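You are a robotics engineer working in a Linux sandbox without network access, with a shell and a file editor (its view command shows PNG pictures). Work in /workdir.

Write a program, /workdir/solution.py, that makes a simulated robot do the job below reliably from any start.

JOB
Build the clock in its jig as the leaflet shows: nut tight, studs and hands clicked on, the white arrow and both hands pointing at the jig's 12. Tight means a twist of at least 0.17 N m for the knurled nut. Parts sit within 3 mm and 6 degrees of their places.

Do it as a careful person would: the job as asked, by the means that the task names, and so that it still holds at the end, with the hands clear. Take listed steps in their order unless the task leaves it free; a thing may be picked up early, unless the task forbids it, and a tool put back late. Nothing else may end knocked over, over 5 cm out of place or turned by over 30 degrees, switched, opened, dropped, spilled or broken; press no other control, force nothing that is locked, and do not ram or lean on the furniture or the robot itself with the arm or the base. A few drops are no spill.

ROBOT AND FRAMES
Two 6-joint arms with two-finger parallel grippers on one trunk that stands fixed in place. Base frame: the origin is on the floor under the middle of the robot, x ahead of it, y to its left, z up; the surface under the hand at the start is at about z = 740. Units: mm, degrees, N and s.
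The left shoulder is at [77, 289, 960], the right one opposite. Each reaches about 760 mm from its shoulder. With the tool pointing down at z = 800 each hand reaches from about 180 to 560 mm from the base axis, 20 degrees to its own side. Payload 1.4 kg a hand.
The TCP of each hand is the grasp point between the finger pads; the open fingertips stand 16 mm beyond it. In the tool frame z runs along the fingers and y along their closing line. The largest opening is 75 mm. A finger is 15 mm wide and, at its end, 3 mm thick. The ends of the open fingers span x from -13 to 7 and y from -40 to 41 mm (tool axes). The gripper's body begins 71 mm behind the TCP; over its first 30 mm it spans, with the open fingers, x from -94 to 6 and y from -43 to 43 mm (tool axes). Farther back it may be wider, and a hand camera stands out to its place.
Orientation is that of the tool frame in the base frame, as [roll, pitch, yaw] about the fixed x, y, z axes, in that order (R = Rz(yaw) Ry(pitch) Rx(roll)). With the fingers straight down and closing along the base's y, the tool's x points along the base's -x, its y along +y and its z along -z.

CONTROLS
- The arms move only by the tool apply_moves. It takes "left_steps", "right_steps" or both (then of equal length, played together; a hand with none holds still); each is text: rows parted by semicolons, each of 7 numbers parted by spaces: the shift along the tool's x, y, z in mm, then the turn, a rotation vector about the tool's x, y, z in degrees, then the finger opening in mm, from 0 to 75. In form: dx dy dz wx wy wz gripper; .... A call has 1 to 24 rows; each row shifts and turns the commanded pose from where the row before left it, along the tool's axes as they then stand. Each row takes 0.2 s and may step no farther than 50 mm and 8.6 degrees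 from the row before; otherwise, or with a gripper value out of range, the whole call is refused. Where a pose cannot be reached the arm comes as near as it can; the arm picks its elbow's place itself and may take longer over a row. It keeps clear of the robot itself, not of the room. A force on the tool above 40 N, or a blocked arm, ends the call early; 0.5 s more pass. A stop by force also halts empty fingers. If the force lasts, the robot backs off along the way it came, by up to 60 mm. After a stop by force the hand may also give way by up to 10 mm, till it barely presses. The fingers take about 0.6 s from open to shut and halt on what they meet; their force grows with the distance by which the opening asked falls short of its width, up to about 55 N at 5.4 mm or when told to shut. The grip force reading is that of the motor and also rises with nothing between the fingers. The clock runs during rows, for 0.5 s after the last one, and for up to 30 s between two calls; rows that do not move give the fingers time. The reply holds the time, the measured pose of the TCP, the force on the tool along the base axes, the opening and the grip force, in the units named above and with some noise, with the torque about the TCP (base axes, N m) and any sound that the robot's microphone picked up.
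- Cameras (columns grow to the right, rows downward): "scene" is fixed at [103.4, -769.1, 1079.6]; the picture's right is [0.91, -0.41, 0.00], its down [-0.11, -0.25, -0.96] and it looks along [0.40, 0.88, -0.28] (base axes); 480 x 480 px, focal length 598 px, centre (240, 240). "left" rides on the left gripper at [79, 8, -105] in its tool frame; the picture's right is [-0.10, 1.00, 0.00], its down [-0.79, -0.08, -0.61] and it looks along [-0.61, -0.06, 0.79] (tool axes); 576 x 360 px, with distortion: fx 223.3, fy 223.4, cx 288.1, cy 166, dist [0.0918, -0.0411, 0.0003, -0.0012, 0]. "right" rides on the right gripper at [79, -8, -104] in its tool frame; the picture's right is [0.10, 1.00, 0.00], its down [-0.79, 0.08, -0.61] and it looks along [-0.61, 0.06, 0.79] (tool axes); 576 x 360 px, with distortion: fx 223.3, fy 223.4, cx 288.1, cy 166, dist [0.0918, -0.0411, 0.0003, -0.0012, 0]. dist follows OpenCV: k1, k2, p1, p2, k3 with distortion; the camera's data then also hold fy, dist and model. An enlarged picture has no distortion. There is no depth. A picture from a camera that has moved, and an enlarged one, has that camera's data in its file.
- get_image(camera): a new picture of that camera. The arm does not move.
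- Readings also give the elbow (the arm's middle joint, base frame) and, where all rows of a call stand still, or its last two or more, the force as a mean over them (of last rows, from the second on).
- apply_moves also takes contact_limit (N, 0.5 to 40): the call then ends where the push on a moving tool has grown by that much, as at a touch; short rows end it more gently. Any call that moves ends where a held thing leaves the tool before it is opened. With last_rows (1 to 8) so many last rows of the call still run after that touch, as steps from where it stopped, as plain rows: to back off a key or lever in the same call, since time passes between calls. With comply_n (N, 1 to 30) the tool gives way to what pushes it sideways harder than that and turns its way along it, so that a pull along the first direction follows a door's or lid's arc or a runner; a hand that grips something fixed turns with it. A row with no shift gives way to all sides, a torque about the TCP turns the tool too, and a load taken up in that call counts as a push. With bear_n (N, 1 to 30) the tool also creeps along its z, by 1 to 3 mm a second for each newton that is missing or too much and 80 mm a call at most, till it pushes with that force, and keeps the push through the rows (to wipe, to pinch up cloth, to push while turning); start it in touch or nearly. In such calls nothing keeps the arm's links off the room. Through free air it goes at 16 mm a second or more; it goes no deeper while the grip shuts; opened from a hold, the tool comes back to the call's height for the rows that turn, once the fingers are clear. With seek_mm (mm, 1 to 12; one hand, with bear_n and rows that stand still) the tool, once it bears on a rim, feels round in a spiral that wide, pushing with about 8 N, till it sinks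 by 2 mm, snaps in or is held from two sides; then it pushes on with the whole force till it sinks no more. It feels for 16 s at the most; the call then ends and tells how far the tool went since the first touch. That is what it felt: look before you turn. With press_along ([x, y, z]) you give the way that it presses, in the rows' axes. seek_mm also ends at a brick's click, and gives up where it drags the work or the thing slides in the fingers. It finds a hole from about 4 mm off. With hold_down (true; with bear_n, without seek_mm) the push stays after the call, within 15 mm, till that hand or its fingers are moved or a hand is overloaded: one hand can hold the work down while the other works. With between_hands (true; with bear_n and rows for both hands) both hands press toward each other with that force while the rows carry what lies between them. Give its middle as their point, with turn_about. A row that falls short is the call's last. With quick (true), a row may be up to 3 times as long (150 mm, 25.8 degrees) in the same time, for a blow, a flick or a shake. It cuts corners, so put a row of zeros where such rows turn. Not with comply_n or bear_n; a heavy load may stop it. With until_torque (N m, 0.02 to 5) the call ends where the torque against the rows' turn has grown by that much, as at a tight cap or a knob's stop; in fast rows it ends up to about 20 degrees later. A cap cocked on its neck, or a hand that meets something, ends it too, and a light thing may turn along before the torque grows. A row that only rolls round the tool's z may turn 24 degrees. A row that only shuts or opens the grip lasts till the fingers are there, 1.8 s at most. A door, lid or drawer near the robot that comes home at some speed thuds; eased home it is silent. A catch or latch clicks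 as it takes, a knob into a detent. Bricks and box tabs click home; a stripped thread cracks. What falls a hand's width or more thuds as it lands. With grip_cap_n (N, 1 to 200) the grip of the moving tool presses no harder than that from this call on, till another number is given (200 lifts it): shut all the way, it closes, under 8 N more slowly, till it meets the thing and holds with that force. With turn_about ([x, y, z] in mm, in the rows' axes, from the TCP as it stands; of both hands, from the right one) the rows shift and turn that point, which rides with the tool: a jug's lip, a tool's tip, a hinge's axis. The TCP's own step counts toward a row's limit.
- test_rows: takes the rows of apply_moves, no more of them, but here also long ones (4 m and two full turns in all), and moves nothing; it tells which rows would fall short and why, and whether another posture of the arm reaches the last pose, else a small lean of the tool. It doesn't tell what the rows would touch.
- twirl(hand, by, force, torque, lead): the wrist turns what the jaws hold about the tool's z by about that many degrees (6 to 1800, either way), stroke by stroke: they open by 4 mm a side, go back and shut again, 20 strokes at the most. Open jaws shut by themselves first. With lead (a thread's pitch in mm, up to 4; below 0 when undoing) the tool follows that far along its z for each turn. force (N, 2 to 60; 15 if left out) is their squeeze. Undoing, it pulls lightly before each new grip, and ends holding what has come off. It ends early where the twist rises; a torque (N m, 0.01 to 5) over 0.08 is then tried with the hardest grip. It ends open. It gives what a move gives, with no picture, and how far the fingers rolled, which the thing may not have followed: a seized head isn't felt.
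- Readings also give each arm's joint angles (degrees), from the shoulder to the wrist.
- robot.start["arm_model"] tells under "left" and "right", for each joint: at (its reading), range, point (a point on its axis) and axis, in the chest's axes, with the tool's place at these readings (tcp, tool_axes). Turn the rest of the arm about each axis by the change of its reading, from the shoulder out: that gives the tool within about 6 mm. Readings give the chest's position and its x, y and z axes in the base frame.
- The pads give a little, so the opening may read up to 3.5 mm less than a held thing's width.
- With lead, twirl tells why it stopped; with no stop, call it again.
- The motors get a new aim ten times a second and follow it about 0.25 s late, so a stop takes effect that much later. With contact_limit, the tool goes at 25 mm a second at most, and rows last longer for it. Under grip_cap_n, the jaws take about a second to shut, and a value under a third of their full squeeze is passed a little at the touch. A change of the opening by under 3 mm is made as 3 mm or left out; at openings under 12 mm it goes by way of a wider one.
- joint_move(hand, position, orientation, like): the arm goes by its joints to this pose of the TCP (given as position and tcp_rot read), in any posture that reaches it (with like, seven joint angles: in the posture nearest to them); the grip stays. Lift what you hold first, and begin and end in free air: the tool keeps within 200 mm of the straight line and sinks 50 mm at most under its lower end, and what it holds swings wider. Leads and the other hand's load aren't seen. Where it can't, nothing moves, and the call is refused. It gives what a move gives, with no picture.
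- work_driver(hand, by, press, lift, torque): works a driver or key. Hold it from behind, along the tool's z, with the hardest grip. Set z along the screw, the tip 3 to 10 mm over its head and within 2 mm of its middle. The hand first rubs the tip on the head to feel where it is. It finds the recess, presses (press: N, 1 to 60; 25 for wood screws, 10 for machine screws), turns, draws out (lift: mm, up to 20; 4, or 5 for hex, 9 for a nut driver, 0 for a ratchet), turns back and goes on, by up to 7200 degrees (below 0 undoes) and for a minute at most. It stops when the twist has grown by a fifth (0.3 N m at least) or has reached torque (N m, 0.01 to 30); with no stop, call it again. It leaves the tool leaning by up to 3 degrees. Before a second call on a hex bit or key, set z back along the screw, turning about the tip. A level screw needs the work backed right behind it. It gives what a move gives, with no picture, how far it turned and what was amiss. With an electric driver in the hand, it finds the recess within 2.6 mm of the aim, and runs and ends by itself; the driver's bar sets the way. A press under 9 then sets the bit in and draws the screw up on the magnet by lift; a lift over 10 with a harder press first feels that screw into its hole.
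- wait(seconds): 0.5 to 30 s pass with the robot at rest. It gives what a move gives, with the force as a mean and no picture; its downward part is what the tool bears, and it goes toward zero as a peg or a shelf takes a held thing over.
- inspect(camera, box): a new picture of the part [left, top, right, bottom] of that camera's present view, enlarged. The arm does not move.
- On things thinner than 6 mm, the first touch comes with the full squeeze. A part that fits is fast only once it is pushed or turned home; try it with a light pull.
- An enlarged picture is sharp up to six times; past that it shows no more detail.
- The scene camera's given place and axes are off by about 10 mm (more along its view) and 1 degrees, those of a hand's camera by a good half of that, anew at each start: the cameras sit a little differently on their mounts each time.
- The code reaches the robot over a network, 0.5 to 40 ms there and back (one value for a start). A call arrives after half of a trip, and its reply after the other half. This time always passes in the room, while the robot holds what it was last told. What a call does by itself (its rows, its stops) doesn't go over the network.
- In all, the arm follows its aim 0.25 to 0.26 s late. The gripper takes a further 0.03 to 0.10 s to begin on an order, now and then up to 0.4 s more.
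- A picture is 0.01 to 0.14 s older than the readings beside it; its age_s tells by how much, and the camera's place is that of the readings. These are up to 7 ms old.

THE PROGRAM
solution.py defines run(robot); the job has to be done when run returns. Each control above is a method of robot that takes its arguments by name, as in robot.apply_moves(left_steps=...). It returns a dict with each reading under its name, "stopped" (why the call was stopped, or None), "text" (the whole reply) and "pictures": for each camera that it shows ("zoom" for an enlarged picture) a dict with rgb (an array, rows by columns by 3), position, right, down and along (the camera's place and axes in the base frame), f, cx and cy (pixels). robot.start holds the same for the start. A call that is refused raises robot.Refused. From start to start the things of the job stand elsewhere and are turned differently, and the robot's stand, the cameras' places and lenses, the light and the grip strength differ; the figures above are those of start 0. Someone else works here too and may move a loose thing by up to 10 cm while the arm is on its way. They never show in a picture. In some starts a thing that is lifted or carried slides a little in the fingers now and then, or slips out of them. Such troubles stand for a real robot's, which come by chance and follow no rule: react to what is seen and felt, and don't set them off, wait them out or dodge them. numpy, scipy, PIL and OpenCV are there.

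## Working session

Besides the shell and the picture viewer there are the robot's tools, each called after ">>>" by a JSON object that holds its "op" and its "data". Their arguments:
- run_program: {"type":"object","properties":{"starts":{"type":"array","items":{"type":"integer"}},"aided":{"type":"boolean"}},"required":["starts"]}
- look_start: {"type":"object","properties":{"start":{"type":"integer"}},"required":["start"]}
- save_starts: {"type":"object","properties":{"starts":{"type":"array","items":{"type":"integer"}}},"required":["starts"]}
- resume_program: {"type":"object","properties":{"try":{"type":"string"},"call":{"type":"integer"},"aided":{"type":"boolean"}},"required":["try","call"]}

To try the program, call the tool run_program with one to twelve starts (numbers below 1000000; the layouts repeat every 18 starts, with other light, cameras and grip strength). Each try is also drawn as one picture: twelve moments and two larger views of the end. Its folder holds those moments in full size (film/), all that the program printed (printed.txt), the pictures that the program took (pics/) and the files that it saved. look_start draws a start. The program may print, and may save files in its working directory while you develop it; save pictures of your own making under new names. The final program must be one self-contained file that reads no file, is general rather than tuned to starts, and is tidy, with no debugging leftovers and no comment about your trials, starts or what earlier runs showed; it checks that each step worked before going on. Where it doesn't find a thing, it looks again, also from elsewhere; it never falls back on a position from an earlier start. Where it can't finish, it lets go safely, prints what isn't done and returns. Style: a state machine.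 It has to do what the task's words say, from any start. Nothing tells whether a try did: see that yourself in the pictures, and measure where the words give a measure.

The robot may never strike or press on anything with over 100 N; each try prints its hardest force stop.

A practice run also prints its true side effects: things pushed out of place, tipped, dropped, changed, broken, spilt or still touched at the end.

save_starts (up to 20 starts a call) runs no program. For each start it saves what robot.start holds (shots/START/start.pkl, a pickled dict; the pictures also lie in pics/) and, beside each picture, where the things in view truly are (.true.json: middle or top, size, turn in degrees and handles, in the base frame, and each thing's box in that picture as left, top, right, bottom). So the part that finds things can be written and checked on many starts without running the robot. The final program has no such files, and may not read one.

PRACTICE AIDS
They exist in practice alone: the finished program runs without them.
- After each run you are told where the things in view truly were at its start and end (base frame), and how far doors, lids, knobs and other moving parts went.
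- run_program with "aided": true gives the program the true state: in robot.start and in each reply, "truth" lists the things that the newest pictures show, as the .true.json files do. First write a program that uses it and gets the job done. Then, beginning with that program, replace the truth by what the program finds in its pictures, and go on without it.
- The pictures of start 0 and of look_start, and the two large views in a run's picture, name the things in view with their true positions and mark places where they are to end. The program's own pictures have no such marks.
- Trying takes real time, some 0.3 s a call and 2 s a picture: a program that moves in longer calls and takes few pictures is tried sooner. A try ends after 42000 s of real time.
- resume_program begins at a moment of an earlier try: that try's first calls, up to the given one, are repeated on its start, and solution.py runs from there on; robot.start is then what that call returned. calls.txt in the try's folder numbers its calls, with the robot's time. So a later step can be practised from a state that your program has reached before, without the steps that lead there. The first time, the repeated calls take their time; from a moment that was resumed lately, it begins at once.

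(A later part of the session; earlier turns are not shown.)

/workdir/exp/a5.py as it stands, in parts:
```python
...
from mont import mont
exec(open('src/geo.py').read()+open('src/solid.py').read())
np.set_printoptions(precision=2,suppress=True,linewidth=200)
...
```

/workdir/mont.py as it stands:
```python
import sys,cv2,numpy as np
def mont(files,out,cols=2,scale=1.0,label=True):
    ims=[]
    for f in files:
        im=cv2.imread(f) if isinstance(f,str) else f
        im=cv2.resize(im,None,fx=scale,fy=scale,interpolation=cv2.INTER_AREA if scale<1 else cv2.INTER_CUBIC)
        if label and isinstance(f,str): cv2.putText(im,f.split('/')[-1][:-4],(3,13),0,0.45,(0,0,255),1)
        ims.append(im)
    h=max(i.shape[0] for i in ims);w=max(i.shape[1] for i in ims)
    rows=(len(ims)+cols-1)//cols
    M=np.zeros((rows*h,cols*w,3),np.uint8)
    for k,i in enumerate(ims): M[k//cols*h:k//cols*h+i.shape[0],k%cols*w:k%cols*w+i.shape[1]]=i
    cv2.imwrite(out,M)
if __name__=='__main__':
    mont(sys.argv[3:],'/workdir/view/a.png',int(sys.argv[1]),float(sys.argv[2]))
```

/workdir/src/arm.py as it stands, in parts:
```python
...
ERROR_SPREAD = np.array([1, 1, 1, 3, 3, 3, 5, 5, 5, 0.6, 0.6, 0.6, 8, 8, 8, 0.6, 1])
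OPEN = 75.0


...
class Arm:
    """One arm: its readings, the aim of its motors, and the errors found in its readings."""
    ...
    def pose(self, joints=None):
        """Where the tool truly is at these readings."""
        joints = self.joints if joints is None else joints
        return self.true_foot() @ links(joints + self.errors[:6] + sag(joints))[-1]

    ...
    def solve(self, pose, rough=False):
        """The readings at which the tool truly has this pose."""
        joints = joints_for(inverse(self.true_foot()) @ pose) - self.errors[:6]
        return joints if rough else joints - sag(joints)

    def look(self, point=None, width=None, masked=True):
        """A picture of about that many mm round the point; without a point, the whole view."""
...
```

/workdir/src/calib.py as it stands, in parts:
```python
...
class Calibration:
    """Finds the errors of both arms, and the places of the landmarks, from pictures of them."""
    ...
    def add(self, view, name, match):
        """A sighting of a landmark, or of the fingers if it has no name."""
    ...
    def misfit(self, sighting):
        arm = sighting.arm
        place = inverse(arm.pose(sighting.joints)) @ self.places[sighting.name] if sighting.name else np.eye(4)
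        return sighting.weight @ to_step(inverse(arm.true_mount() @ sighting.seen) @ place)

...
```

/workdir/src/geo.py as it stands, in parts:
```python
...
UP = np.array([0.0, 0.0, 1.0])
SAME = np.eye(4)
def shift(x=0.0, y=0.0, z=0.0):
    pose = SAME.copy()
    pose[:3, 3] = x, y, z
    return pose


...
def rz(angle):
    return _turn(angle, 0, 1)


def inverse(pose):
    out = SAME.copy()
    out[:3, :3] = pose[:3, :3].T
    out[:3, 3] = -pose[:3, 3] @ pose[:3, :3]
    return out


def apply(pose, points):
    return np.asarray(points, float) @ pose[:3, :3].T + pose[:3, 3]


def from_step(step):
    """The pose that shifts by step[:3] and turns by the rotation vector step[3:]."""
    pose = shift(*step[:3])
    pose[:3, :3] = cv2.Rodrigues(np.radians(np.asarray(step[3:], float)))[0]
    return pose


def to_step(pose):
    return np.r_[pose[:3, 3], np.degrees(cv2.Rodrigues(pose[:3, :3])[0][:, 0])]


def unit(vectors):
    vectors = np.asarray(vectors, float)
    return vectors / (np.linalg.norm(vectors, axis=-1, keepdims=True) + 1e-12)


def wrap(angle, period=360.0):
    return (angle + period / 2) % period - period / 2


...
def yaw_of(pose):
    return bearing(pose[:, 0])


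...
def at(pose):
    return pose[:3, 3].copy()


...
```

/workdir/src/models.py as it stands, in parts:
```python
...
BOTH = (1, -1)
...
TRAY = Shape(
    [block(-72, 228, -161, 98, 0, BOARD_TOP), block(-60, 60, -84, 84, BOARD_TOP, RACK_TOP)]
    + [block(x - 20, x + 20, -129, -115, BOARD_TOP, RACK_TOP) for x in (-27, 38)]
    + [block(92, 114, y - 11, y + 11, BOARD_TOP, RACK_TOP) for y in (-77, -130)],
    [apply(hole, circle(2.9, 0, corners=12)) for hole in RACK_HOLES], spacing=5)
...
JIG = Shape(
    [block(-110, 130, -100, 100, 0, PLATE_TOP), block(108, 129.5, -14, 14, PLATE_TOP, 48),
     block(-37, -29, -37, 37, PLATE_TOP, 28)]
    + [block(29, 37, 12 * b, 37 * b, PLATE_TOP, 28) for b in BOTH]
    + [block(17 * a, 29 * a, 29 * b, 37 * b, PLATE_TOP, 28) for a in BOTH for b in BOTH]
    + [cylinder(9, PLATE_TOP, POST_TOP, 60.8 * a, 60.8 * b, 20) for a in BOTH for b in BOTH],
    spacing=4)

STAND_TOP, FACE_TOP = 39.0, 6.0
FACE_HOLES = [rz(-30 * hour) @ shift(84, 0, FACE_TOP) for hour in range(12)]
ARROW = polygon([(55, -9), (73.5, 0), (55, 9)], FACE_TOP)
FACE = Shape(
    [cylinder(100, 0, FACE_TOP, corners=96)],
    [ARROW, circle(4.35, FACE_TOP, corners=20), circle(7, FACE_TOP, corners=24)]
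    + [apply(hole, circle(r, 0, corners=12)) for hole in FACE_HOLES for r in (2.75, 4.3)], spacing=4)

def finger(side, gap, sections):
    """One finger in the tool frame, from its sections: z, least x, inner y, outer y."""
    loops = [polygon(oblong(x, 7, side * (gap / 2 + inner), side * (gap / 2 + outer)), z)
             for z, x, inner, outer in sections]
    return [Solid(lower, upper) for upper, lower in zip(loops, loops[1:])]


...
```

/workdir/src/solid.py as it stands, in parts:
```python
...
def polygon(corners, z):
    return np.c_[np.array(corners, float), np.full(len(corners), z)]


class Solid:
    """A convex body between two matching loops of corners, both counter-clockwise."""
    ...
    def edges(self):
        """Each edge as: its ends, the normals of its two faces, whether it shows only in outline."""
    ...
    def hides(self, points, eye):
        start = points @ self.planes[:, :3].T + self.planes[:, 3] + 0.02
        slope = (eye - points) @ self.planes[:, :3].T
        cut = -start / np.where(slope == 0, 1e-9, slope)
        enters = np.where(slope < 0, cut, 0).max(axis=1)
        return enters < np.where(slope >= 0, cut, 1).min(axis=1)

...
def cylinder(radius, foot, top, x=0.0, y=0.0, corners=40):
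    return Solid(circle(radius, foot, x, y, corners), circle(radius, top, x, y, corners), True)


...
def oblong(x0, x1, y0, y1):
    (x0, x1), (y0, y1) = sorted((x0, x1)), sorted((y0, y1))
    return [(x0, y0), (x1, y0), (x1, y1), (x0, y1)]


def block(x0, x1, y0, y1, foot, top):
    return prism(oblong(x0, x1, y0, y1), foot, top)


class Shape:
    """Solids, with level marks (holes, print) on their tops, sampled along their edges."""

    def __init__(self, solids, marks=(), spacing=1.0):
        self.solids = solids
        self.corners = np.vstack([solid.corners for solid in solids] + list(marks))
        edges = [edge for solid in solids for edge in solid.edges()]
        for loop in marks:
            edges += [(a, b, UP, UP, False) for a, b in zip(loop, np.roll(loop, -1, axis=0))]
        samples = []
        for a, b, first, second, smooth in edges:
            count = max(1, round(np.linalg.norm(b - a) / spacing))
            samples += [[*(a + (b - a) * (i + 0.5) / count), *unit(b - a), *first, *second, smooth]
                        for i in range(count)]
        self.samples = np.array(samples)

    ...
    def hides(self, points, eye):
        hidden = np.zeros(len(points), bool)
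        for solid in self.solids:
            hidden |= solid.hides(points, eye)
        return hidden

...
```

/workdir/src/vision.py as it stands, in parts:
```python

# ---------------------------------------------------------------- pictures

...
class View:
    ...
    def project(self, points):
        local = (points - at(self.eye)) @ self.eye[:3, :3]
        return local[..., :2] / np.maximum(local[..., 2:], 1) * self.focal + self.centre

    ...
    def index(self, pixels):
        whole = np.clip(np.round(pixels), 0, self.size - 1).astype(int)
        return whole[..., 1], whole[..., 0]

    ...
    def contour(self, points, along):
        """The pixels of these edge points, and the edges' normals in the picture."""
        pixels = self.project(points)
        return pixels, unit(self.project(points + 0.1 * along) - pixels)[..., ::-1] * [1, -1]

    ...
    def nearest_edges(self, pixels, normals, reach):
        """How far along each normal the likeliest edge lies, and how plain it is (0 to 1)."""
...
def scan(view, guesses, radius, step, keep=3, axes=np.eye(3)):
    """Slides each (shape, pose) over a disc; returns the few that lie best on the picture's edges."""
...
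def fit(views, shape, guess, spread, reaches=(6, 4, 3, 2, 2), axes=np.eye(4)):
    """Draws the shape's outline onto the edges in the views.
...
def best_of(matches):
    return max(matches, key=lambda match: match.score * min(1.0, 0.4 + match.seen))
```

```bash
cd /workdir
cat > exp/lib.py <<'E'
import sys,pickle,glob,time,os
os.environ['OMP_NUM_THREADS']=os.environ['OPENBLAS_NUM_THREADS']='1'
sys.path.insert(0,'/workdir')
from mont import mont
for part in open('/workdir/src/ORDER').read().split(): exec(compile(open(f'/workdir/src/{part}.py').read(),f'/workdir/src/{part}.py','exec'))
np.set_printoptions(precision=2,suppress=True,linewidth=200)
class Fake:
    def __init__(s,start): s.start=start
    def inspect(s,**k): return {'pictures':{'zoom':s.pic}}
def load(f):
    start,T,log=pickle.load(open(f,'rb')); r=Fake(start); arms={s:Arm(r,s) for s in('left','right')}
    def view(l,**k):
        r.pic=l['pic']; A=arms[l['side']]; A.gap=l['gap']; v=A.look(**k); v.rgb=l['pic']['rgb']; return v
    return arms,T,log,view
def draw(v,items,up=1,gamma=1,text=''):
    rgb=v.rgb if hasattr(v,'rgb') else cv2.cvtColor(v.lab,cv2.COLOR_Lab2RGB)*255
    im=(255*(rgb[:,:,::-1]/255)**gamma).astype(np.uint8); im[cv2.Canny(v.clear*255,1,2)>0]=(0,160,0)
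    im=cv2.resize(im,None,fx=up,fy=up,interpolation=cv2.INTER_CUBIC)
    for (sh,T),col in zip(items,itertools.cycle([(255,0,255)])):
        for u in v.project(v.outline(sh,T)[0]):
            x,y=np.round((u+.5)*up-.5).astype(int)
            if 0<=x<im.shape[1] and 0<=y<im.shape[0]: im[y,x]=col
    cv2.putText(im,text,(4,16),0,.55,(0,0,255),1)
    return im
E
echo "geo solid models vision arm calib" > src/ORDER
cat > exp/b1.py <<'E'
exec(open('/workdir/exp/lib.py').read())
from scipy.spatial import cKDTree
def make(d,gap):
    S=[(16,d[0],0,d[1]),(13,d[2],.15*d[10],d[3]),(-2,d[4],.9*d[10],d[3]+(d[6]-d[3])*15/(13-d[7])),(d[7],d[5],1.45*d[10],d[6]),(-32,d[8],2.4*d[10],d[9])]
    return Shape(finger(1,gap,S)+finger(-1,gap,S),spacing=.5)
class Sil:
    def __init__(s,sh): s.sh=sh
    def outline(s,eye):
        P,D=s.sh.outline(eye); n=unit(np.cross(D,eye-P))*.25; far=P+unit(P-eye)*80
        k=(s.sh.hides(far+n,eye)!=s.sh.hides(far-n,eye))&(P[:,2]>-28); return P[k],D[k]
d=np.array([-4,2,-7,3.3,-19,-33,8.6,-13,-58,20,1.])
V=[]
for f in sorted(glob.glob('runs/010*/log.pkl')):
    arms,T,log,view=load(f)
    for s in arms:
        vs=[(view(l,masked=False),g) for l,g in zip([l for l in log if l['tag']=='fingers' and l['side']==s],(75,45,20))]
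        print([l['gap'] for l in log if l['tag']=='fingers' and l['side']==s],end='')
        v,g=vs[0]; sh=Sil(make(d,g)); m=best_of([fit([v],sh,p,[5,5,5,.6,.6,.6],(20,14,10,7,5,3,2)) for _,p in scan(v,[(sh,v.tool)],16,1.5,3,v.eye)])
        V.append([vs,m.pose])
for it,L in enumerate((6,5,4,3,3,2,2,2)):
    A=[];b=[]; shs={g:[make(d+.02*e,g) for e in [0*d,*np.eye(len(d))]] for g in(75,45,20)}
    for k,(vs,T) in enumerate(V):
        for v,g in vs:
            P,D=Sil(shs[g][0]).outline(apply(inverse(T),at(v.eye))); u,n=v.contour(apply(T,P),D@T[:3,:3].T); o,w=v.nearest_edges(u,n,L); w=w/(1+(o/(L/3))**2); J=np.zeros((len(P),len(d)+6*len(V)))
            for j,s2 in enumerate(shs[g][1:]):
                P2=s2.samples[:,:3]; dd,ii=cKDTree(P2).query(P); J[:,j]=((v.project(apply(T,P2[ii]))-u)*n).sum(1)/.02*(dd<.06)
            for j in range(6): J[:,len(d)+6*k+j]=((v.project(apply(T@from_step(np.eye(6)[j]*.05),P))-u)*n).sum(1)/.05
            A.append(J*w[:,None]);b.append(o*w)
        J=np.zeros((6,len(d)+6*len(V))); W=1/np.array([5,5,5,.6,.6,.6]); J[:,len(d)+6*k:][:,:6]=np.diag(W); A.append(J); b.append(-W*to_step(inverse(v.tool)@T))
    A=np.vstack(A);b=np.concatenate(b); x=np.linalg.solve(A.T@A+np.eye(A.shape[1])*3,A.T@b); d+=x[:len(d)]
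    for k in range(len(V)): V[k][1]=V[k][1]@from_step(x[len(d)+6*k:][:6])
print(d); ims=[]
for vs,T in V:
    ms=[fit([v],Sil(shs[g][0]),T,[5,5,5,.6,.6,.6]) for v,g in vs]
    print(to_step(inverse(vs[0][0].tool)@T),np.array([m.score for m in ms]),*[at(inverse(T)@m.pose) for m in ms])
mont([draw(v,[(Sil(shs[g][0]),T)],gamma=.6) for vs,T in V[:3] for v,g in vs],'view/a.png',3,.9)
E
python3 exp/b1.py
```

```text
[75.0, 45.0, 20.0][75.0, 45.0, 20.0][75.0, 45.0, 20.0][75.0, 45.0, 20.0][75.0, 45.0, 20.0][75.0, 45.0, 20.0][75.1, 45.0, 20.0][75.1, 45.0, 20.0][75.0, 45.0, 20.1][75.0, 45.0, 20.1][75.0, 45.0, 20.0][75.0, 45.0, 20.0][75.1, 45.1, 20.0][75.1, 45.1, 20.0][75.1, 45.0, 20.0][75.1, 45.0, 20.0][ -2.53   3.14  -6.35   3.66 -19.76 -25.65   8.1  -10.96 -50.32  17.36   0.34]
[ 4.85  1.82 -7.12 -0.79  0.25 -0.94] [0.87 0.88 0.82] [ 0.02  0.15 -0.15] [-0.53 -0.05  0.18] [-0.33 -0.07  1.13]
[-1.   -1.2  -2.52 -0.67 -1.16 -0.8 ] [0.51 0.29 0.04] [-0.13 -0.09  0.04] [ 1.4   0.39 -1.09] [-0.43 -0.08  0.73]
[-5.16 -0.47 -4.25  1.08 -1.36  0.97] [0.52 0.1  0.11] [-0.1  -0.03  0.31] [ 0.21 -0.11 -0.41] [-0.65  0.08  1.16]
[-8.69  4.02  0.32  0.38  0.69  0.18] [0.93 0.32 0.29] [-0.03 -0.04  0.12] [ 0.09  0.41 -0.31] [ 0.53  0.03 -0.83]
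[ 0.4  -1.67 -2.61 -0.42 -0.3  -0.2 ] [0.91 0.9  0.81] [-0.07 -0.01 -0.79] [-0.12 -0.03  1.11] [-0.35 -0.11  1.8 ]
[ 0.86  6.47 -4.36 -1.08  0.86 -0.07] [0.91 0.92 0.89] [-0.07  0.14 -0.48] [-0.13 -0.05  0.68] [-0.68  0.15  1.98]
[ 8.14  4.08  0.36 -0.52  0.48 -0.31] [0.86 0.88 0.83] [0.03 0.05 0.12] [-0.02  0.04  0.13] [-0.39 -0.04  0.84]
[-3.13  2.11  2.59  0.27 -0.24  0.41] [0.9  0.86 0.8 ] [-0.01 -0.09 -0.26] [-0.25  0.1   0.66] [-0.19  0.04  0.93]
[ 0.57  3.61 -3.85 -0.17  1.08  0.03] [0.91 0.92 0.84] [-0.2   0.03 -0.27] [ 0.04 -0.01  0.08] [-0.25 -0.01  0.72]
[-6.2  -4.22 -4.42 -0.04 -0.96 -1.01] [0.49 0.09 0.12] [-0.01 -0.06  0.1 ] [0.03 0.08 0.02] [ 0.04  0.02 -0.12]
[-3.52 -1.65  0.9   0.21  0.05  0.46] [0.89 0.85 0.74] [-0.03  0.03 -0.62] [ 0.29 -0.17  0.74] [ 0.08 -0.15  1.4 ]
[-3.97 -1.85  1.74 -0.14  0.25  0.35] [0.92 0.92 0.88] [0.09 0.03 0.08] [-0.03 -0.01  0.16] [-0.45  0.04  0.91]
[-4.8   4.53 -4.95  0.48 -0.62  0.55] [0.52 0.12 0.14] [-0.14 -0.03  0.11] [-0.09  0.03  0.13] [-0.07  0.04  0.24]
[ 3.13  4.16 -2.04  0.21 -0.76 -0.44] [0.89 0.9  0.84] [-0.24  0.21 -0.41] [ 0.28 -0.    1.12] [-0.17  0.04  1.85]
[ 1.94  3.85  0.73 -0.69 -0.27  0.28] [0.86 0.86 0.84] [0.03 0.14 0.13] [-0.09  0.05  0.15] [-0.37 -0.01  0.95]
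[ 4.48 -5.39 -8.1   0.39 -0.46 -0.15] [0.81 0.91 0.79] [ 0.7  -0.18 -2.57] [ 0.71  0.   -2.68] [ 0.13  0.13 -1.7 ]
```

View /workdir/view/a.png

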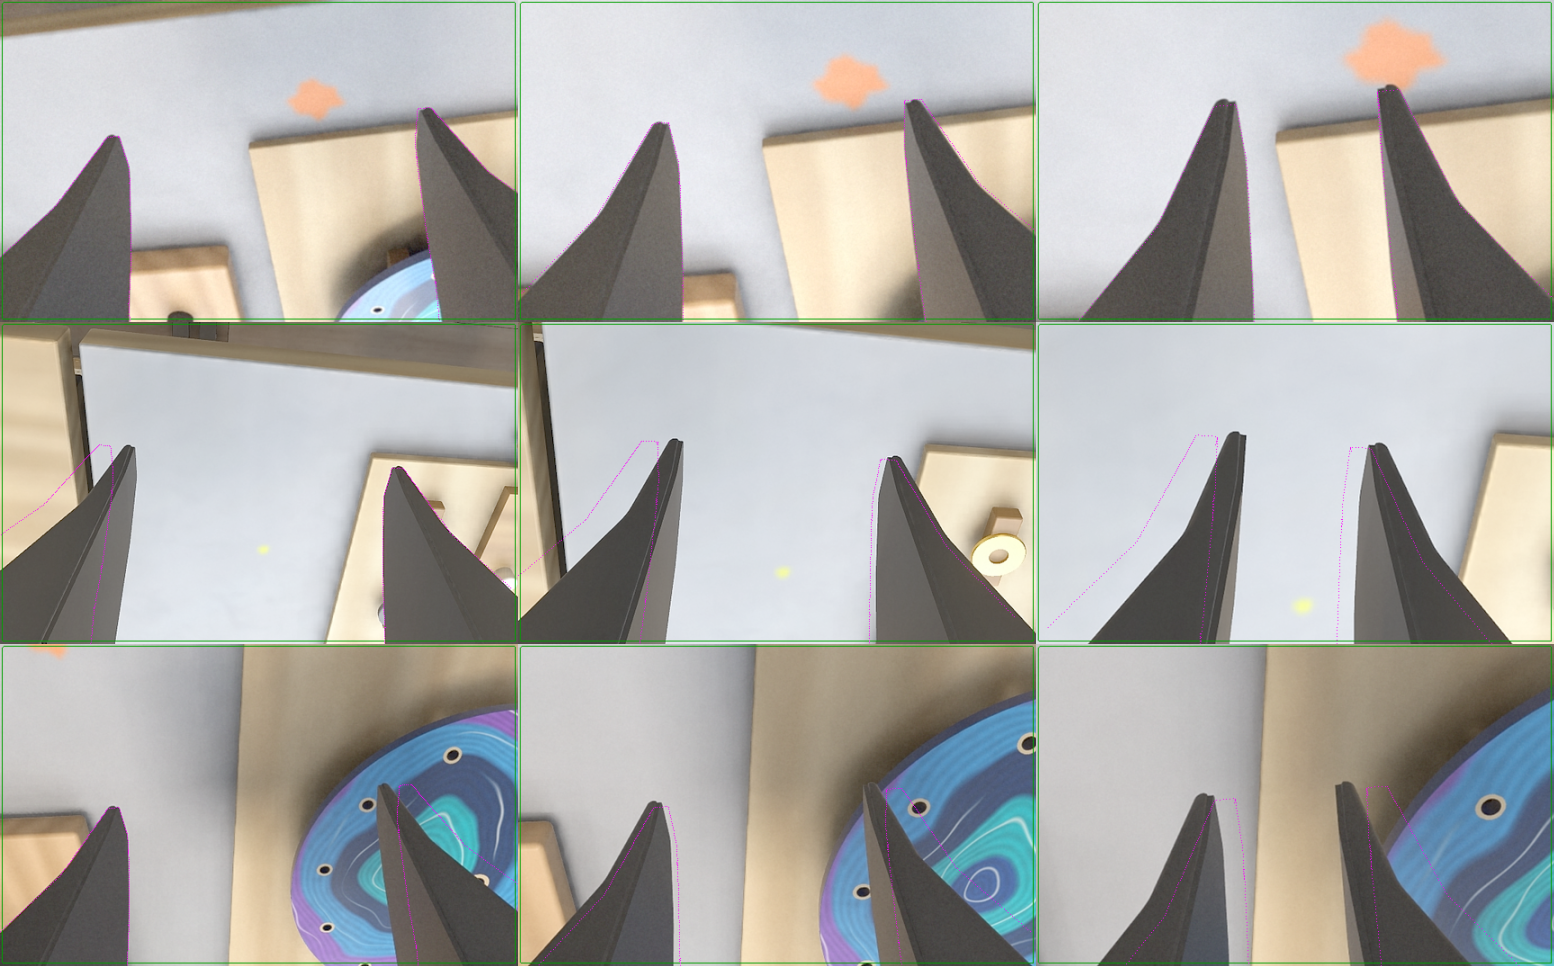

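```bash
cd /workdir && python3 - <<'E'
s=open('exp/b1.py').read()
s=s.replace("scan(v,[(sh,v.tool)],16,1.5,3,v.eye)","scan(v,[(sh,shift(*(v.eye[:3,2]*k))@v.tool) for k in range(-15,16,3)],16,1.,3,v.eye)").replace("(20,14,10,7,5,3,2)","(10,7,5,3,2)")
s=s.replace("finger(1,gap,S)+finger(-1,gap,S)","finger(1,gap+d[11],S)+finger(-1,gap+d[11],S)").replace("d=np.array([-4,2,-7,3.3,-19,-33,8.6,-13,-58,20,1.])","d=np.array([-4,2,-7,3.3,-19,-30,8.1,-11,-55,18,1.,0])")
s=s.replace("        print([l['gap'] for l in log if l['tag']=='fingers' and l['side']==s],end='')\n","").replace("(6,5,4,3,3,2,2,2)","(6,6,5,4,3,3,2,2,2,2)")
s=s.replace("mont([draw(v,[(Sil(shs[g][0]),T)],gamma=.6) for vs,T in V[:3] for v,g in vs],'view/a.png',3,.9)","mont([draw(v,[(Sil(shs[g][0]),T)],2,gamma=.6)[150:] for vs,T in V[1:2] for v,g in vs[::2]],'view/a.png',1)")
open('exp/b1.py','w').write(s)
E
python3 exp/b1.py
```

```text
[ -2.56   3.2   -6.39   3.73 -19.71 -24.77   7.92 -10.07 -39.66  17.     0.27  -0.07]
[ 4.88  1.8  -7.15 -0.73  0.22 -0.96] [0.9  0.89 0.85] [ 0.01  0.17 -0.3 ] [-0.47 -0.01 -0.15] [-0.05 -0.01  0.33]
[-7.91  3.42  8.74  0.42  0.66  0.1 ] [0.94 0.93 0.9 ] [ 0.01  0.03 -0.09] [ 0.12 -0.23  0.02] [-0.27  0.07  0.68]
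[-10.96  -4.7    5.58   0.09  -0.15  -0.11] [0.9  0.89 0.34] [-0.24  0.04 -0.11] [0.15 0.14 0.29] [ 2.21 -0.05 -3.68]
[-8.63  4.05  0.11  0.46  0.44  0.29] [0.94 0.33 0.26] [-0.03 -0.06  0.12] [-0.04  0.45  0.15] [ 0.41  0.01 -0.69]
[ 0.48 -1.67 -2.27 -0.62 -0.06 -0.35] [0.92 0.91 0.81] [-0.08 -0.01 -1.32] [-0.11 -0.01  0.45] [-0.37 -0.14  1.34]
[ 0.87  6.44 -4.1  -0.95  1.05  0.08] [0.92 0.93 0.91] [-0.02  0.18 -0.91] [-0.04 -0.03  0.13] [0.01 0.03 0.16]
[ 8.19  4.08  0.16 -0.53  0.41 -0.32] [0.93 0.89 0.84] [0.01 0.03 0.19] [ 0.03  0.04 -0.04] [-0.18 -0.03  0.3 ]
[-3.04  2.14  2.35  0.4  -0.34  0.56] [0.92 0.87 0.81] [-0.03 -0.09 -0.21] [-0.23  0.06  0.54] [-0.02  0.06  0.22]
[ 0.66  3.61 -4.05 -0.17  0.96  0.04] [0.93 0.93 0.87] [-0.25  0.01 -0.25] [ 0.05 -0.01 -0.06] [-0.02  0.01  0.1 ]
[-13.72   0.2    9.03   0.26   0.24  -0.47] [0.95 0.93 0.89] [-0.5   0.22 -0.66] [ 0.01  0.03 -0.12] [ 0.12  0.   -0.04]
[-3.61 -1.57  0.85  0.59  0.58  0.68] [0.92 0.88 0.81] [ 0.1  -0.02 -0.72] [ 0.47 -0.23  0.5 ] [ 0.46 -0.19  0.89]
[-3.91 -1.85  1.5  -0.15  0.11  0.37] [0.95 0.93 0.9 ] [0.08 0.06 0.14] [ 0.02 -0.03 -0.01] [-0.12  0.02  0.16]
[-13.5   -0.69   9.29   0.14   0.33  -0.41] [0.93 0.09 0.1 ] [-0.   -0.01  0.01] [-0.03  0.05 -0.14] [ 0.07  0.13 -0.68]
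[ 2.86  4.08 -2.48  0.22  0.37 -0.78] [0.9  0.91 0.79] [ 0.05  0.23 -0.1 ] [0.59 0.06 1.35] [-0.07  0.03  2.1 ]
[ 2.    3.86  0.49 -0.65 -0.36  0.31] [0.9  0.86 0.86] [-0.01  0.11  0.2 ] [-0.05  0.06 -0.04] [-0.06  0.01  0.13]
[  5.27  -5.27 -11.21   0.47  -0.29   0.29] [0.89 0.92 0.89] [ 0.01 -0.18  0.14] [ 0.04 -0.09  0.07] [-0.17  0.03  0.13]
```

View /workdir/view/a.png

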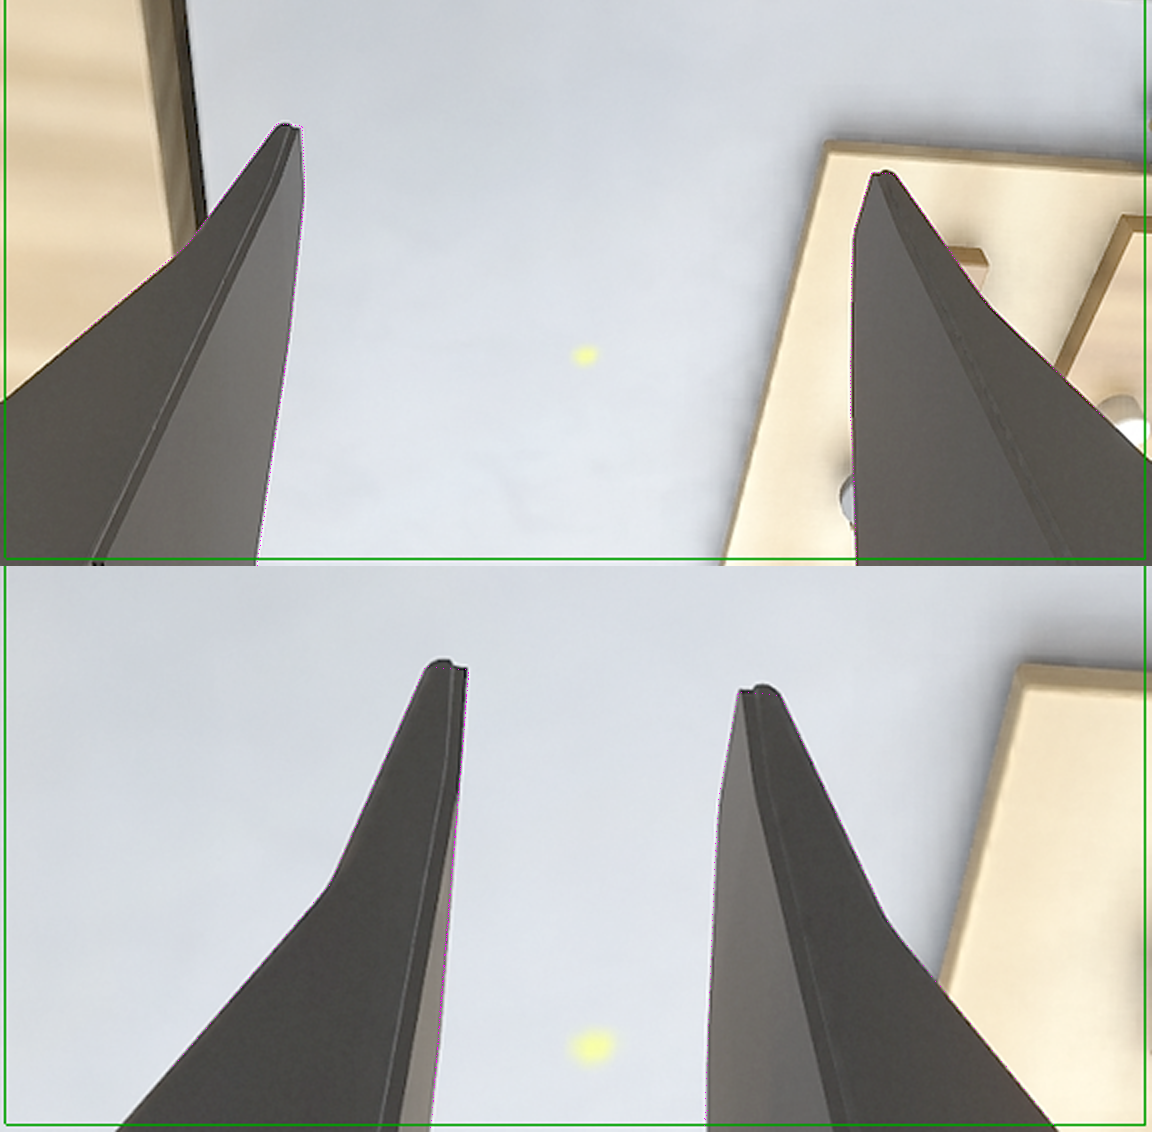

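```bash
cd /workdir && python3 - <<'E'
import re
s=open('exp/b1.py').read()
s=re.sub(r"    S=\[.*\n","    S=[(16,-4,d[0],d[1]),(d[2],-4-(16-d[2])*.85,d[3],d[1]+(d[6]-d[1])*(16-d[2])/(16-d[7])+d[10]),(d[7],-29.5,d[4],d[6]),(-32,-58,d[5],d[9])]\n",s)
s=s.replace("gap+d[11]","gap").replace("d=np.array([-4,2,-7,3.3,-19,-30,8.1,-11,-55,18,1.,0])","d=np.array([0,3,3,.4,.7,1.5,8,-10,0,17,0])")
s=s.replace("mont([draw(v,[(Sil(shs[g][0]),T)],2,gamma=.6)[150:] for vs,T in V[1:2] for v,g in vs[::2]],'view/a.png',1)","mont([draw(v,[(Sil(shs[g][0]),T)],gamma=.6) for vs,T in (V[3],V[12],V[4]) for v,g in vs],'view/a.png',3,.8)")
open('exp/b1.py','w').write(s)
E
python3 exp/b1.py
```

```text
[  0.08   3.11   4.11  -0.01   1.11   0.66   7.92 -11.07   0.    16.69  -0.05]
[ 4.9   1.86 -6.84 -0.48 -0.1  -0.67] [0.88 0.89 0.89] [ 0.11  0.22 -0.55] [-0.4  -0.04 -0.16] [-0.   -0.06  0.47]
[-7.79  3.35  8.93  0.34  0.11 -0.09] [0.92 0.96 0.93] [-0.05 -0.04 -0.11] [ 0.03 -0.2   0.26] [ 0.13  0.01 -0.09]
[-10.82  -4.68   5.83   0.17  -0.51   0.03] [0.91 0.9  0.48] [-0.33  0.14 -0.18] [0.05 0.14 0.48] [ 2.07 -0.16 -3.8 ]
[-8.54  4.    0.37  0.29  0.08  0.11] [0.95 0.33 0.22] [-0.06 -0.11  0.09] [-0.12  0.45  0.3 ] [ 0.42  0.   -0.67]
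[ 0.53 -1.64 -1.79 -0.43 -0.23 -0.05] [0.93 0.93 0.9 ] [-0.07  0.06 -1.6 ] [-0.11 -0.01  0.38] [ 0.04 -0.04  0.34]
[ 0.9   6.43 -3.84 -0.77  1.1  -0.05] [0.93 0.95 0.91] [ 0.04  0.11 -0.97] [-0.01 -0.04  0.23] [0.15 0.   0.16]
[ 8.3   4.09  0.42 -0.5  -0.01 -0.28] [0.87 0.9  0.89] [ 0.02  0.07 -0.05] [-0.05  0.06  0.16] [-0.27 -0.02  0.57]
[-2.97  2.04  2.58  0.15 -0.78  0.2 ] [0.91 0.9  0.89] [-0.06 -0.1  -0.26] [-0.22  0.14  0.63] [0.25 0.01 0.12]
[ 0.8   3.63 -3.81 -0.12  0.42  0.14] [0.93 0.95 0.9 ] [-0.27  0.05 -0.4 ] [-0.02 -0.    0.05] [-0.09  0.    0.28]
[-13.61   0.21   9.41   0.23  -0.16  -0.4 ] [0.95 0.95 0.94] [-0.52  0.16 -0.83] [-0.03  0.01 -0.12] [0.06 0.01 0.09]
[-3.58 -1.55  1.32  0.78  0.47  0.98] [0.9  0.9  0.85] [ 0.17  0.03 -0.99] [ 0.54 -0.23  0.39] [ 0.54 -0.22  0.86]
[-3.78 -1.87  1.78 -0.2  -0.29  0.26] [0.93 0.95 0.92] [0.04 0.02 0.02] [-0.07 -0.02  0.18] [-0.21  0.03  0.39]
[-13.41  -0.62   9.5    0.3   -0.1   -0.17] [0.92 0.09 0.12] [-0.02  0.02  0.02] [-0.27 -0.03  0.58] [-0.47 -0.03  0.55]
[ 2.87  3.99 -1.31  0.49  0.39 -0.74] [0.92 0.94 0.89] [ 0.18  0.32 -1.14] [0.64 0.12 0.57] [0.65 0.07 0.34]
[ 2.07  3.87  0.87 -0.59 -0.78  0.38] [0.86 0.89 0.89] [ 0.04  0.16 -0.07] [-0.11  0.07  0.15] [-0.12 -0.    0.37]
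[  5.43  -5.27 -11.07   0.35  -0.83   0.29] [0.89 0.93 0.92] [-0.01 -0.19  0.06] [-0.04 -0.1   0.27] [-0.25  0.03  0.43]
```

View /workdir/view/a.png

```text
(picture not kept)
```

```bash
cd /workdir && python3 - <<'E'
s=open('exp/b1.py').read()
s=s.replace("        v,g=vs[0];","        print((vs[2][0].joints-vs[0][0].joints).round(1),end='')\n        for v,g in vs: v.eye,v.tool=inverse(v.tool)@v.eye,SAME\n        v,g=vs[0];")
open('exp/b1.py','w').write(s)
E
python3 exp/b1.py
```

```text
[-0.   0.1  0.1 -0.1  0.  -0. ][ 0.  0.  0.  0. -0.  0.][-0.2  0.1  0.  -0.  -0.1 -0.1][ 0.2  0.   0.3 -0.3  0.1  0.4][ 0.   0.5  0.  -0.1  0.1  0. ][-0.   0.3  0.  -0.  -0.   0.1][-0. -0.  0. -0.  0. -0.][-0.   0.1  0.1 -0.  -0.   0.1][0.  0.  0.1 0.  0.  0. ][-0.1  0.   0.2 -0.  -0.  -0. ][-0.   0.3  0.1 -0.1  0.  -0. ][-0.  0. -0.  0. -0. -0.][-0.4  0.1  0.2 -0.2  0.  -0.4][-0.1 -0.   0.4 -0.4  0.  -0. ][-0.1 -0.   0.   0.  -0.  -0. ][ 0.   0.  -0.   0.   0.   0.3][  0.07   2.91   4.61  -0.04   0.89   0.51   7.72 -11.54   0.    16.17  -0.02]
[ 5.23  2.15 -7.33 -0.58 -0.38 -0.36] [0.87 0.9  0.9 ] [ 0.02 -0.03 -0.06] [-0.06 -0.04  0.08] [-0.02  0.    0.06]
[-7.59  3.24  8.85  0.19 -0.16 -0.33] [0.91 0.96 0.94] [ 0.02  0.03 -0.02] [-0.07  0.03  0.12] [ 0.12 -0.02 -0.29]
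[-10.9   -4.41   5.67   0.7   -1.2    0.49] [0.91 0.91 0.89] [-0.   -0.03 -0.03] [-0.07 -0.04  0.12] [ 0.11  0.02 -0.26]
[-8.32  3.81  0.53  0.01 -0.2  -0.28] [0.95 0.94 0.92] [-0.    0.01 -0.04] [-0.07  0.02  0.09] [ 0.14 -0.02 -0.28]
[ 0.73 -1.55 -3.33 -0.47 -0.65  0.1 ] [0.92 0.94 0.92] [-0.01 -0.02 -0.07] [-0.04 -0.05  0.07] [ 0.16  0.03 -0.36]
[ 1.15  6.44 -4.75 -1.1   0.25 -0.22] [0.92 0.95 0.92] [ 0.01  0.03 -0.06] [-0.05  0.03  0.09] [ 0.12 -0.02 -0.26]
[ 8.52  4.24  0.41 -0.36 -0.31 -0.01] [0.86 0.91 0.9 ] [ 0.04 -0.03 -0.05] [-0.02 -0.03  0.05] [-0.15 -0.    0.3 ]
[-2.78  1.88  2.43  0.02 -1.16  0.02] [0.91 0.9  0.91] [ 0.01  0.01 -0.11] [-0.16  0.05  0.37] [ 0.18 -0.02 -0.38]
[ 0.74  3.73 -4.16 -0.09  0.1   0.27] [0.92 0.95 0.9 ] [ 0.04 -0.03 -0.03] [-0.04 -0.03  0.08] [-0.1  -0.    0.14]
[-13.85   0.37   8.65   0.26  -0.69  -0.33] [0.94 0.95 0.94] [ 0.01  0.02 -0.09] [-0.06 -0.    0.04] [ 0.02  0.   -0.01]
[-3.13 -1.57  0.34  0.1   0.14  0.55] [0.9  0.92 0.85] [ 0.02 -0.   -0.07] [-0.06 -0.03  0.08] [-0.07 -0.    0.12]
[-3.46 -1.85  1.88 -0.21 -0.64  0.3 ] [0.93 0.96 0.93] [-0.01 -0.01 -0.09] [-0.03 -0.01  0.01] [0.   0.01 0.06]
[-13.13  -0.56   9.62   0.39  -0.37  -0.08] [0.92 0.94 0.9 ] [-0.01 -0.01 -0.1 ] [-0.05 -0.03  0.08] [ 0.06  0.01 -0.08]
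[ 3.27  4.32 -2.46  0.46 -0.52 -0.28] [0.92 0.95 0.91] [ 0.03  0.03 -0.03] [-0.06  0.01  0.1 ] [ 0.04 -0.01 -0.15]
[ 2.33  4.14  0.83 -0.41 -1.08  0.77] [0.86 0.9  0.9 ] [ 0.   -0.04 -0.06] [-0.05 -0.04  0.02] [-0.06  0.    0.18]
[  5.63  -5.56 -10.92   0.15  -1.13  -0.2 ] [0.9  0.94 0.93] [ 0.01 -0.   -0.06] [-0.05  0.01 -0.01] [-0.04  0.01  0.09]
```

```bash
cd /workdir
python3 - <<'E'
s=open('src/solid.py').read()
s=s.replace("edges += [(a, b, UP, UP, False)","edges += [(a, b, UP, -UP, False)").replace("Solids, with level marks (holes, print) on their tops, sampled along their edges.","Solids and marks on them (the loops of holes and print), sampled along their edges.")
open('src/solid.py','w').write(s)
s=open('src/models.py').read()
i=s.index("def finger(")
s=s[:i]+'''# A finger's sections in the tool frame: z, least x, and the inner and outer side from its pad.
FINGER = [(16, -4, 0, 2.9), (4.6, -13.7, 0, 4.9), (-11.5, -29.5, 0.9, 7.7), (-32, -58, 0.5, 16.2),
          (-46, -95, 1, 27), (-71, -95, 1, 30)]
HOUSING = [block(-94, 6, -43, 43, -101, -71), cylinder(34, -200, -101, -44, corners=12),
           block(72, 104, -24, 24, -132, -100)]
OPEN = 75.0
OPEN_FINGERS = Shape([], [np.array([(7, side * (OPEN / 2 + outer), z) for z, _, _, outer in FINGER[3::-1]]
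                                   + [(7, side * OPEN / 2, 16)]
                                   + [(x, side * (OPEN / 2 + inner), z) for z, x, inner, _ in FINGER[:4]])
                          for side in BOTH])


@functools.lru_cache(maxsize=None)
def gripper(gap):
    solids = []
    for side in BOTH:
        loops = [polygon(oblong(x, 7, side * (gap / 2 + inner), side * (gap / 2 + outer)), z)
                 for z, x, inner, outer in FINGER]
        solids += [Solid(lower, upper) for upper, lower in zip(loops, loops[1:])]
    return Shape(solids + HOUSING, spacing=8)
'''
s=s.replace("spacing=4)\n\n\n# A finger","spacing=4)\n\n# A finger")
open('src/models.py','w').write(s)
s=open('src/arm.py').read().replace("OPEN = 75.0\n",""); open('src/arm.py','w').write(s)
E
cat > exp/b2.py <<'E'
exec(open('/workdir/exp/lib.py').read())
SH=dict(tray=TRAY,jig=JIG,face=FACE)
def calibrate(f,ims=None,verbose=True):
    arms,T,log,view=load(f); C=Calibration(list(arms.values())); t0=time.time(); out=[]
    for l in log:
        tag=l['tag']
        if tag=='fingers':
            if l['gap']<70: continue
            v=view(l,masked=False); g=[(OPEN_FINGERS,shift(*v.eye[:3,2]*d)@v.tool) for d in range(-18,19,3)]
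            m=best_of(fit([v],OPEN_FINGERS,p,[5,5,5,.6,.6,.6],(10,7,5,3,2)) for _,p in scan(v,g,18,1,axes=v.eye)); tag=None
        elif tag.startswith('first'):
            tag=tag[6:]; v=view(l); c={'tray':shift(370,-90,740),'jig':shift(510,190,740),'face':shift(460,520,779)}[tag]
            g=[(SH[tag],c@rz(y)) for y in {'tray':range(-16,17,4),'jig':range(0,360,5),'face':range(0,30,5)}[tag]]
            ms=[fit([v],SH[tag],p,[20,20,15,4,4,5],(12,10,8,6,5,4,3,2,2)) for _,p in scan(v,g,200,8,10)]; m=best_of(ms)
            if tag!='tray':
                for _ in range(2): m=best_of(fit([v],SH[tag],m.pose@rz(y),[20,20,15,4,4,5],(6,5,4,3,2,2)) for y in range(0,360,90 if tag=='jig' else 30))
            if ims is not None: ims.append(draw(v,[(SH[tag],m.pose)],text='%.2f %.2f'%(m.score,m.seen))[:260,100:480])
        else:
            v=view(l); p=C.places[tag]
            m=best_of(fit([v],SH[tag],p,[10,10,10,3,3,3],(10,8,6,4,3,2,2)) for _,p in scan(v,[(SH[tag],p@rz(y)) for y in(-3,0,3)],24,3)+[(0,p)])
        out.append('%s %.2f'%((tag or 'F')[0],m.score)+('(%.0f)'%np.linalg.norm(at(m.pose)-at(C.places[tag])) if tag in C.places else ''))
        if tag and tag not in C.places: C.places[tag]=shift(*at(m.pose)[:2],c[2,3])@rz(yaw_of(m.pose))
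        C.add(v,tag,m); C.solve(); l['m']=m
    if verbose:
        print(f[5:16],'%.0fs'%(time.time()-t0),*out); print('   misfit',np.array([np.linalg.norm(C.misfit(s)) for s in C.sightings]).round(1))
        j=T['clock jig'];fa=T['poured clock face']
        print('   jig',apply(C.places['jig'],[10,0,0])[:2]-j['centre'][:2],'%.1f'%wrap(yaw_of(C.places['jig'])-j['yaw']-90),'face',at(C.places['face'])[:2]-fa['centre'][:2],'%.1f'%wrap(yaw_of(C.places['face'])-fa['yaw']-90),'tray',apply(C.places['tray'],[38,-122,0])[:2]-T['rubber gasket']['centre'][:2])
    return C,arms,T,log,view
if __name__=='__main__':
    ims=[]; D={}
    for f in sorted(glob.glob('runs/010*/log.pkl')):
        C,*_=calibrate(f,ims); D[f]=([a.errors for a in C.arms],C.places)
    pickle.dump(D,open('exp/cal010.pkl','wb')); mont(ims,'view/a.png',6,.7)
E
python3 exp/b2.py
```

```text
Traceback (most recent call last):
  File "/workdir/exp/b2.py", line 32, in <module>
    C,*_=calibrate(f,ims); D[f]=([a.errors for a in C.arms],C.places)
         ~~~~~~~~~^^^^^^^
  File "/workdir/exp/b2.py", line 19, in calibrate
    v=view(l); p=C.places[tag]
                 ~~~~~~~~^^^^^
KeyError: 'jig'
```

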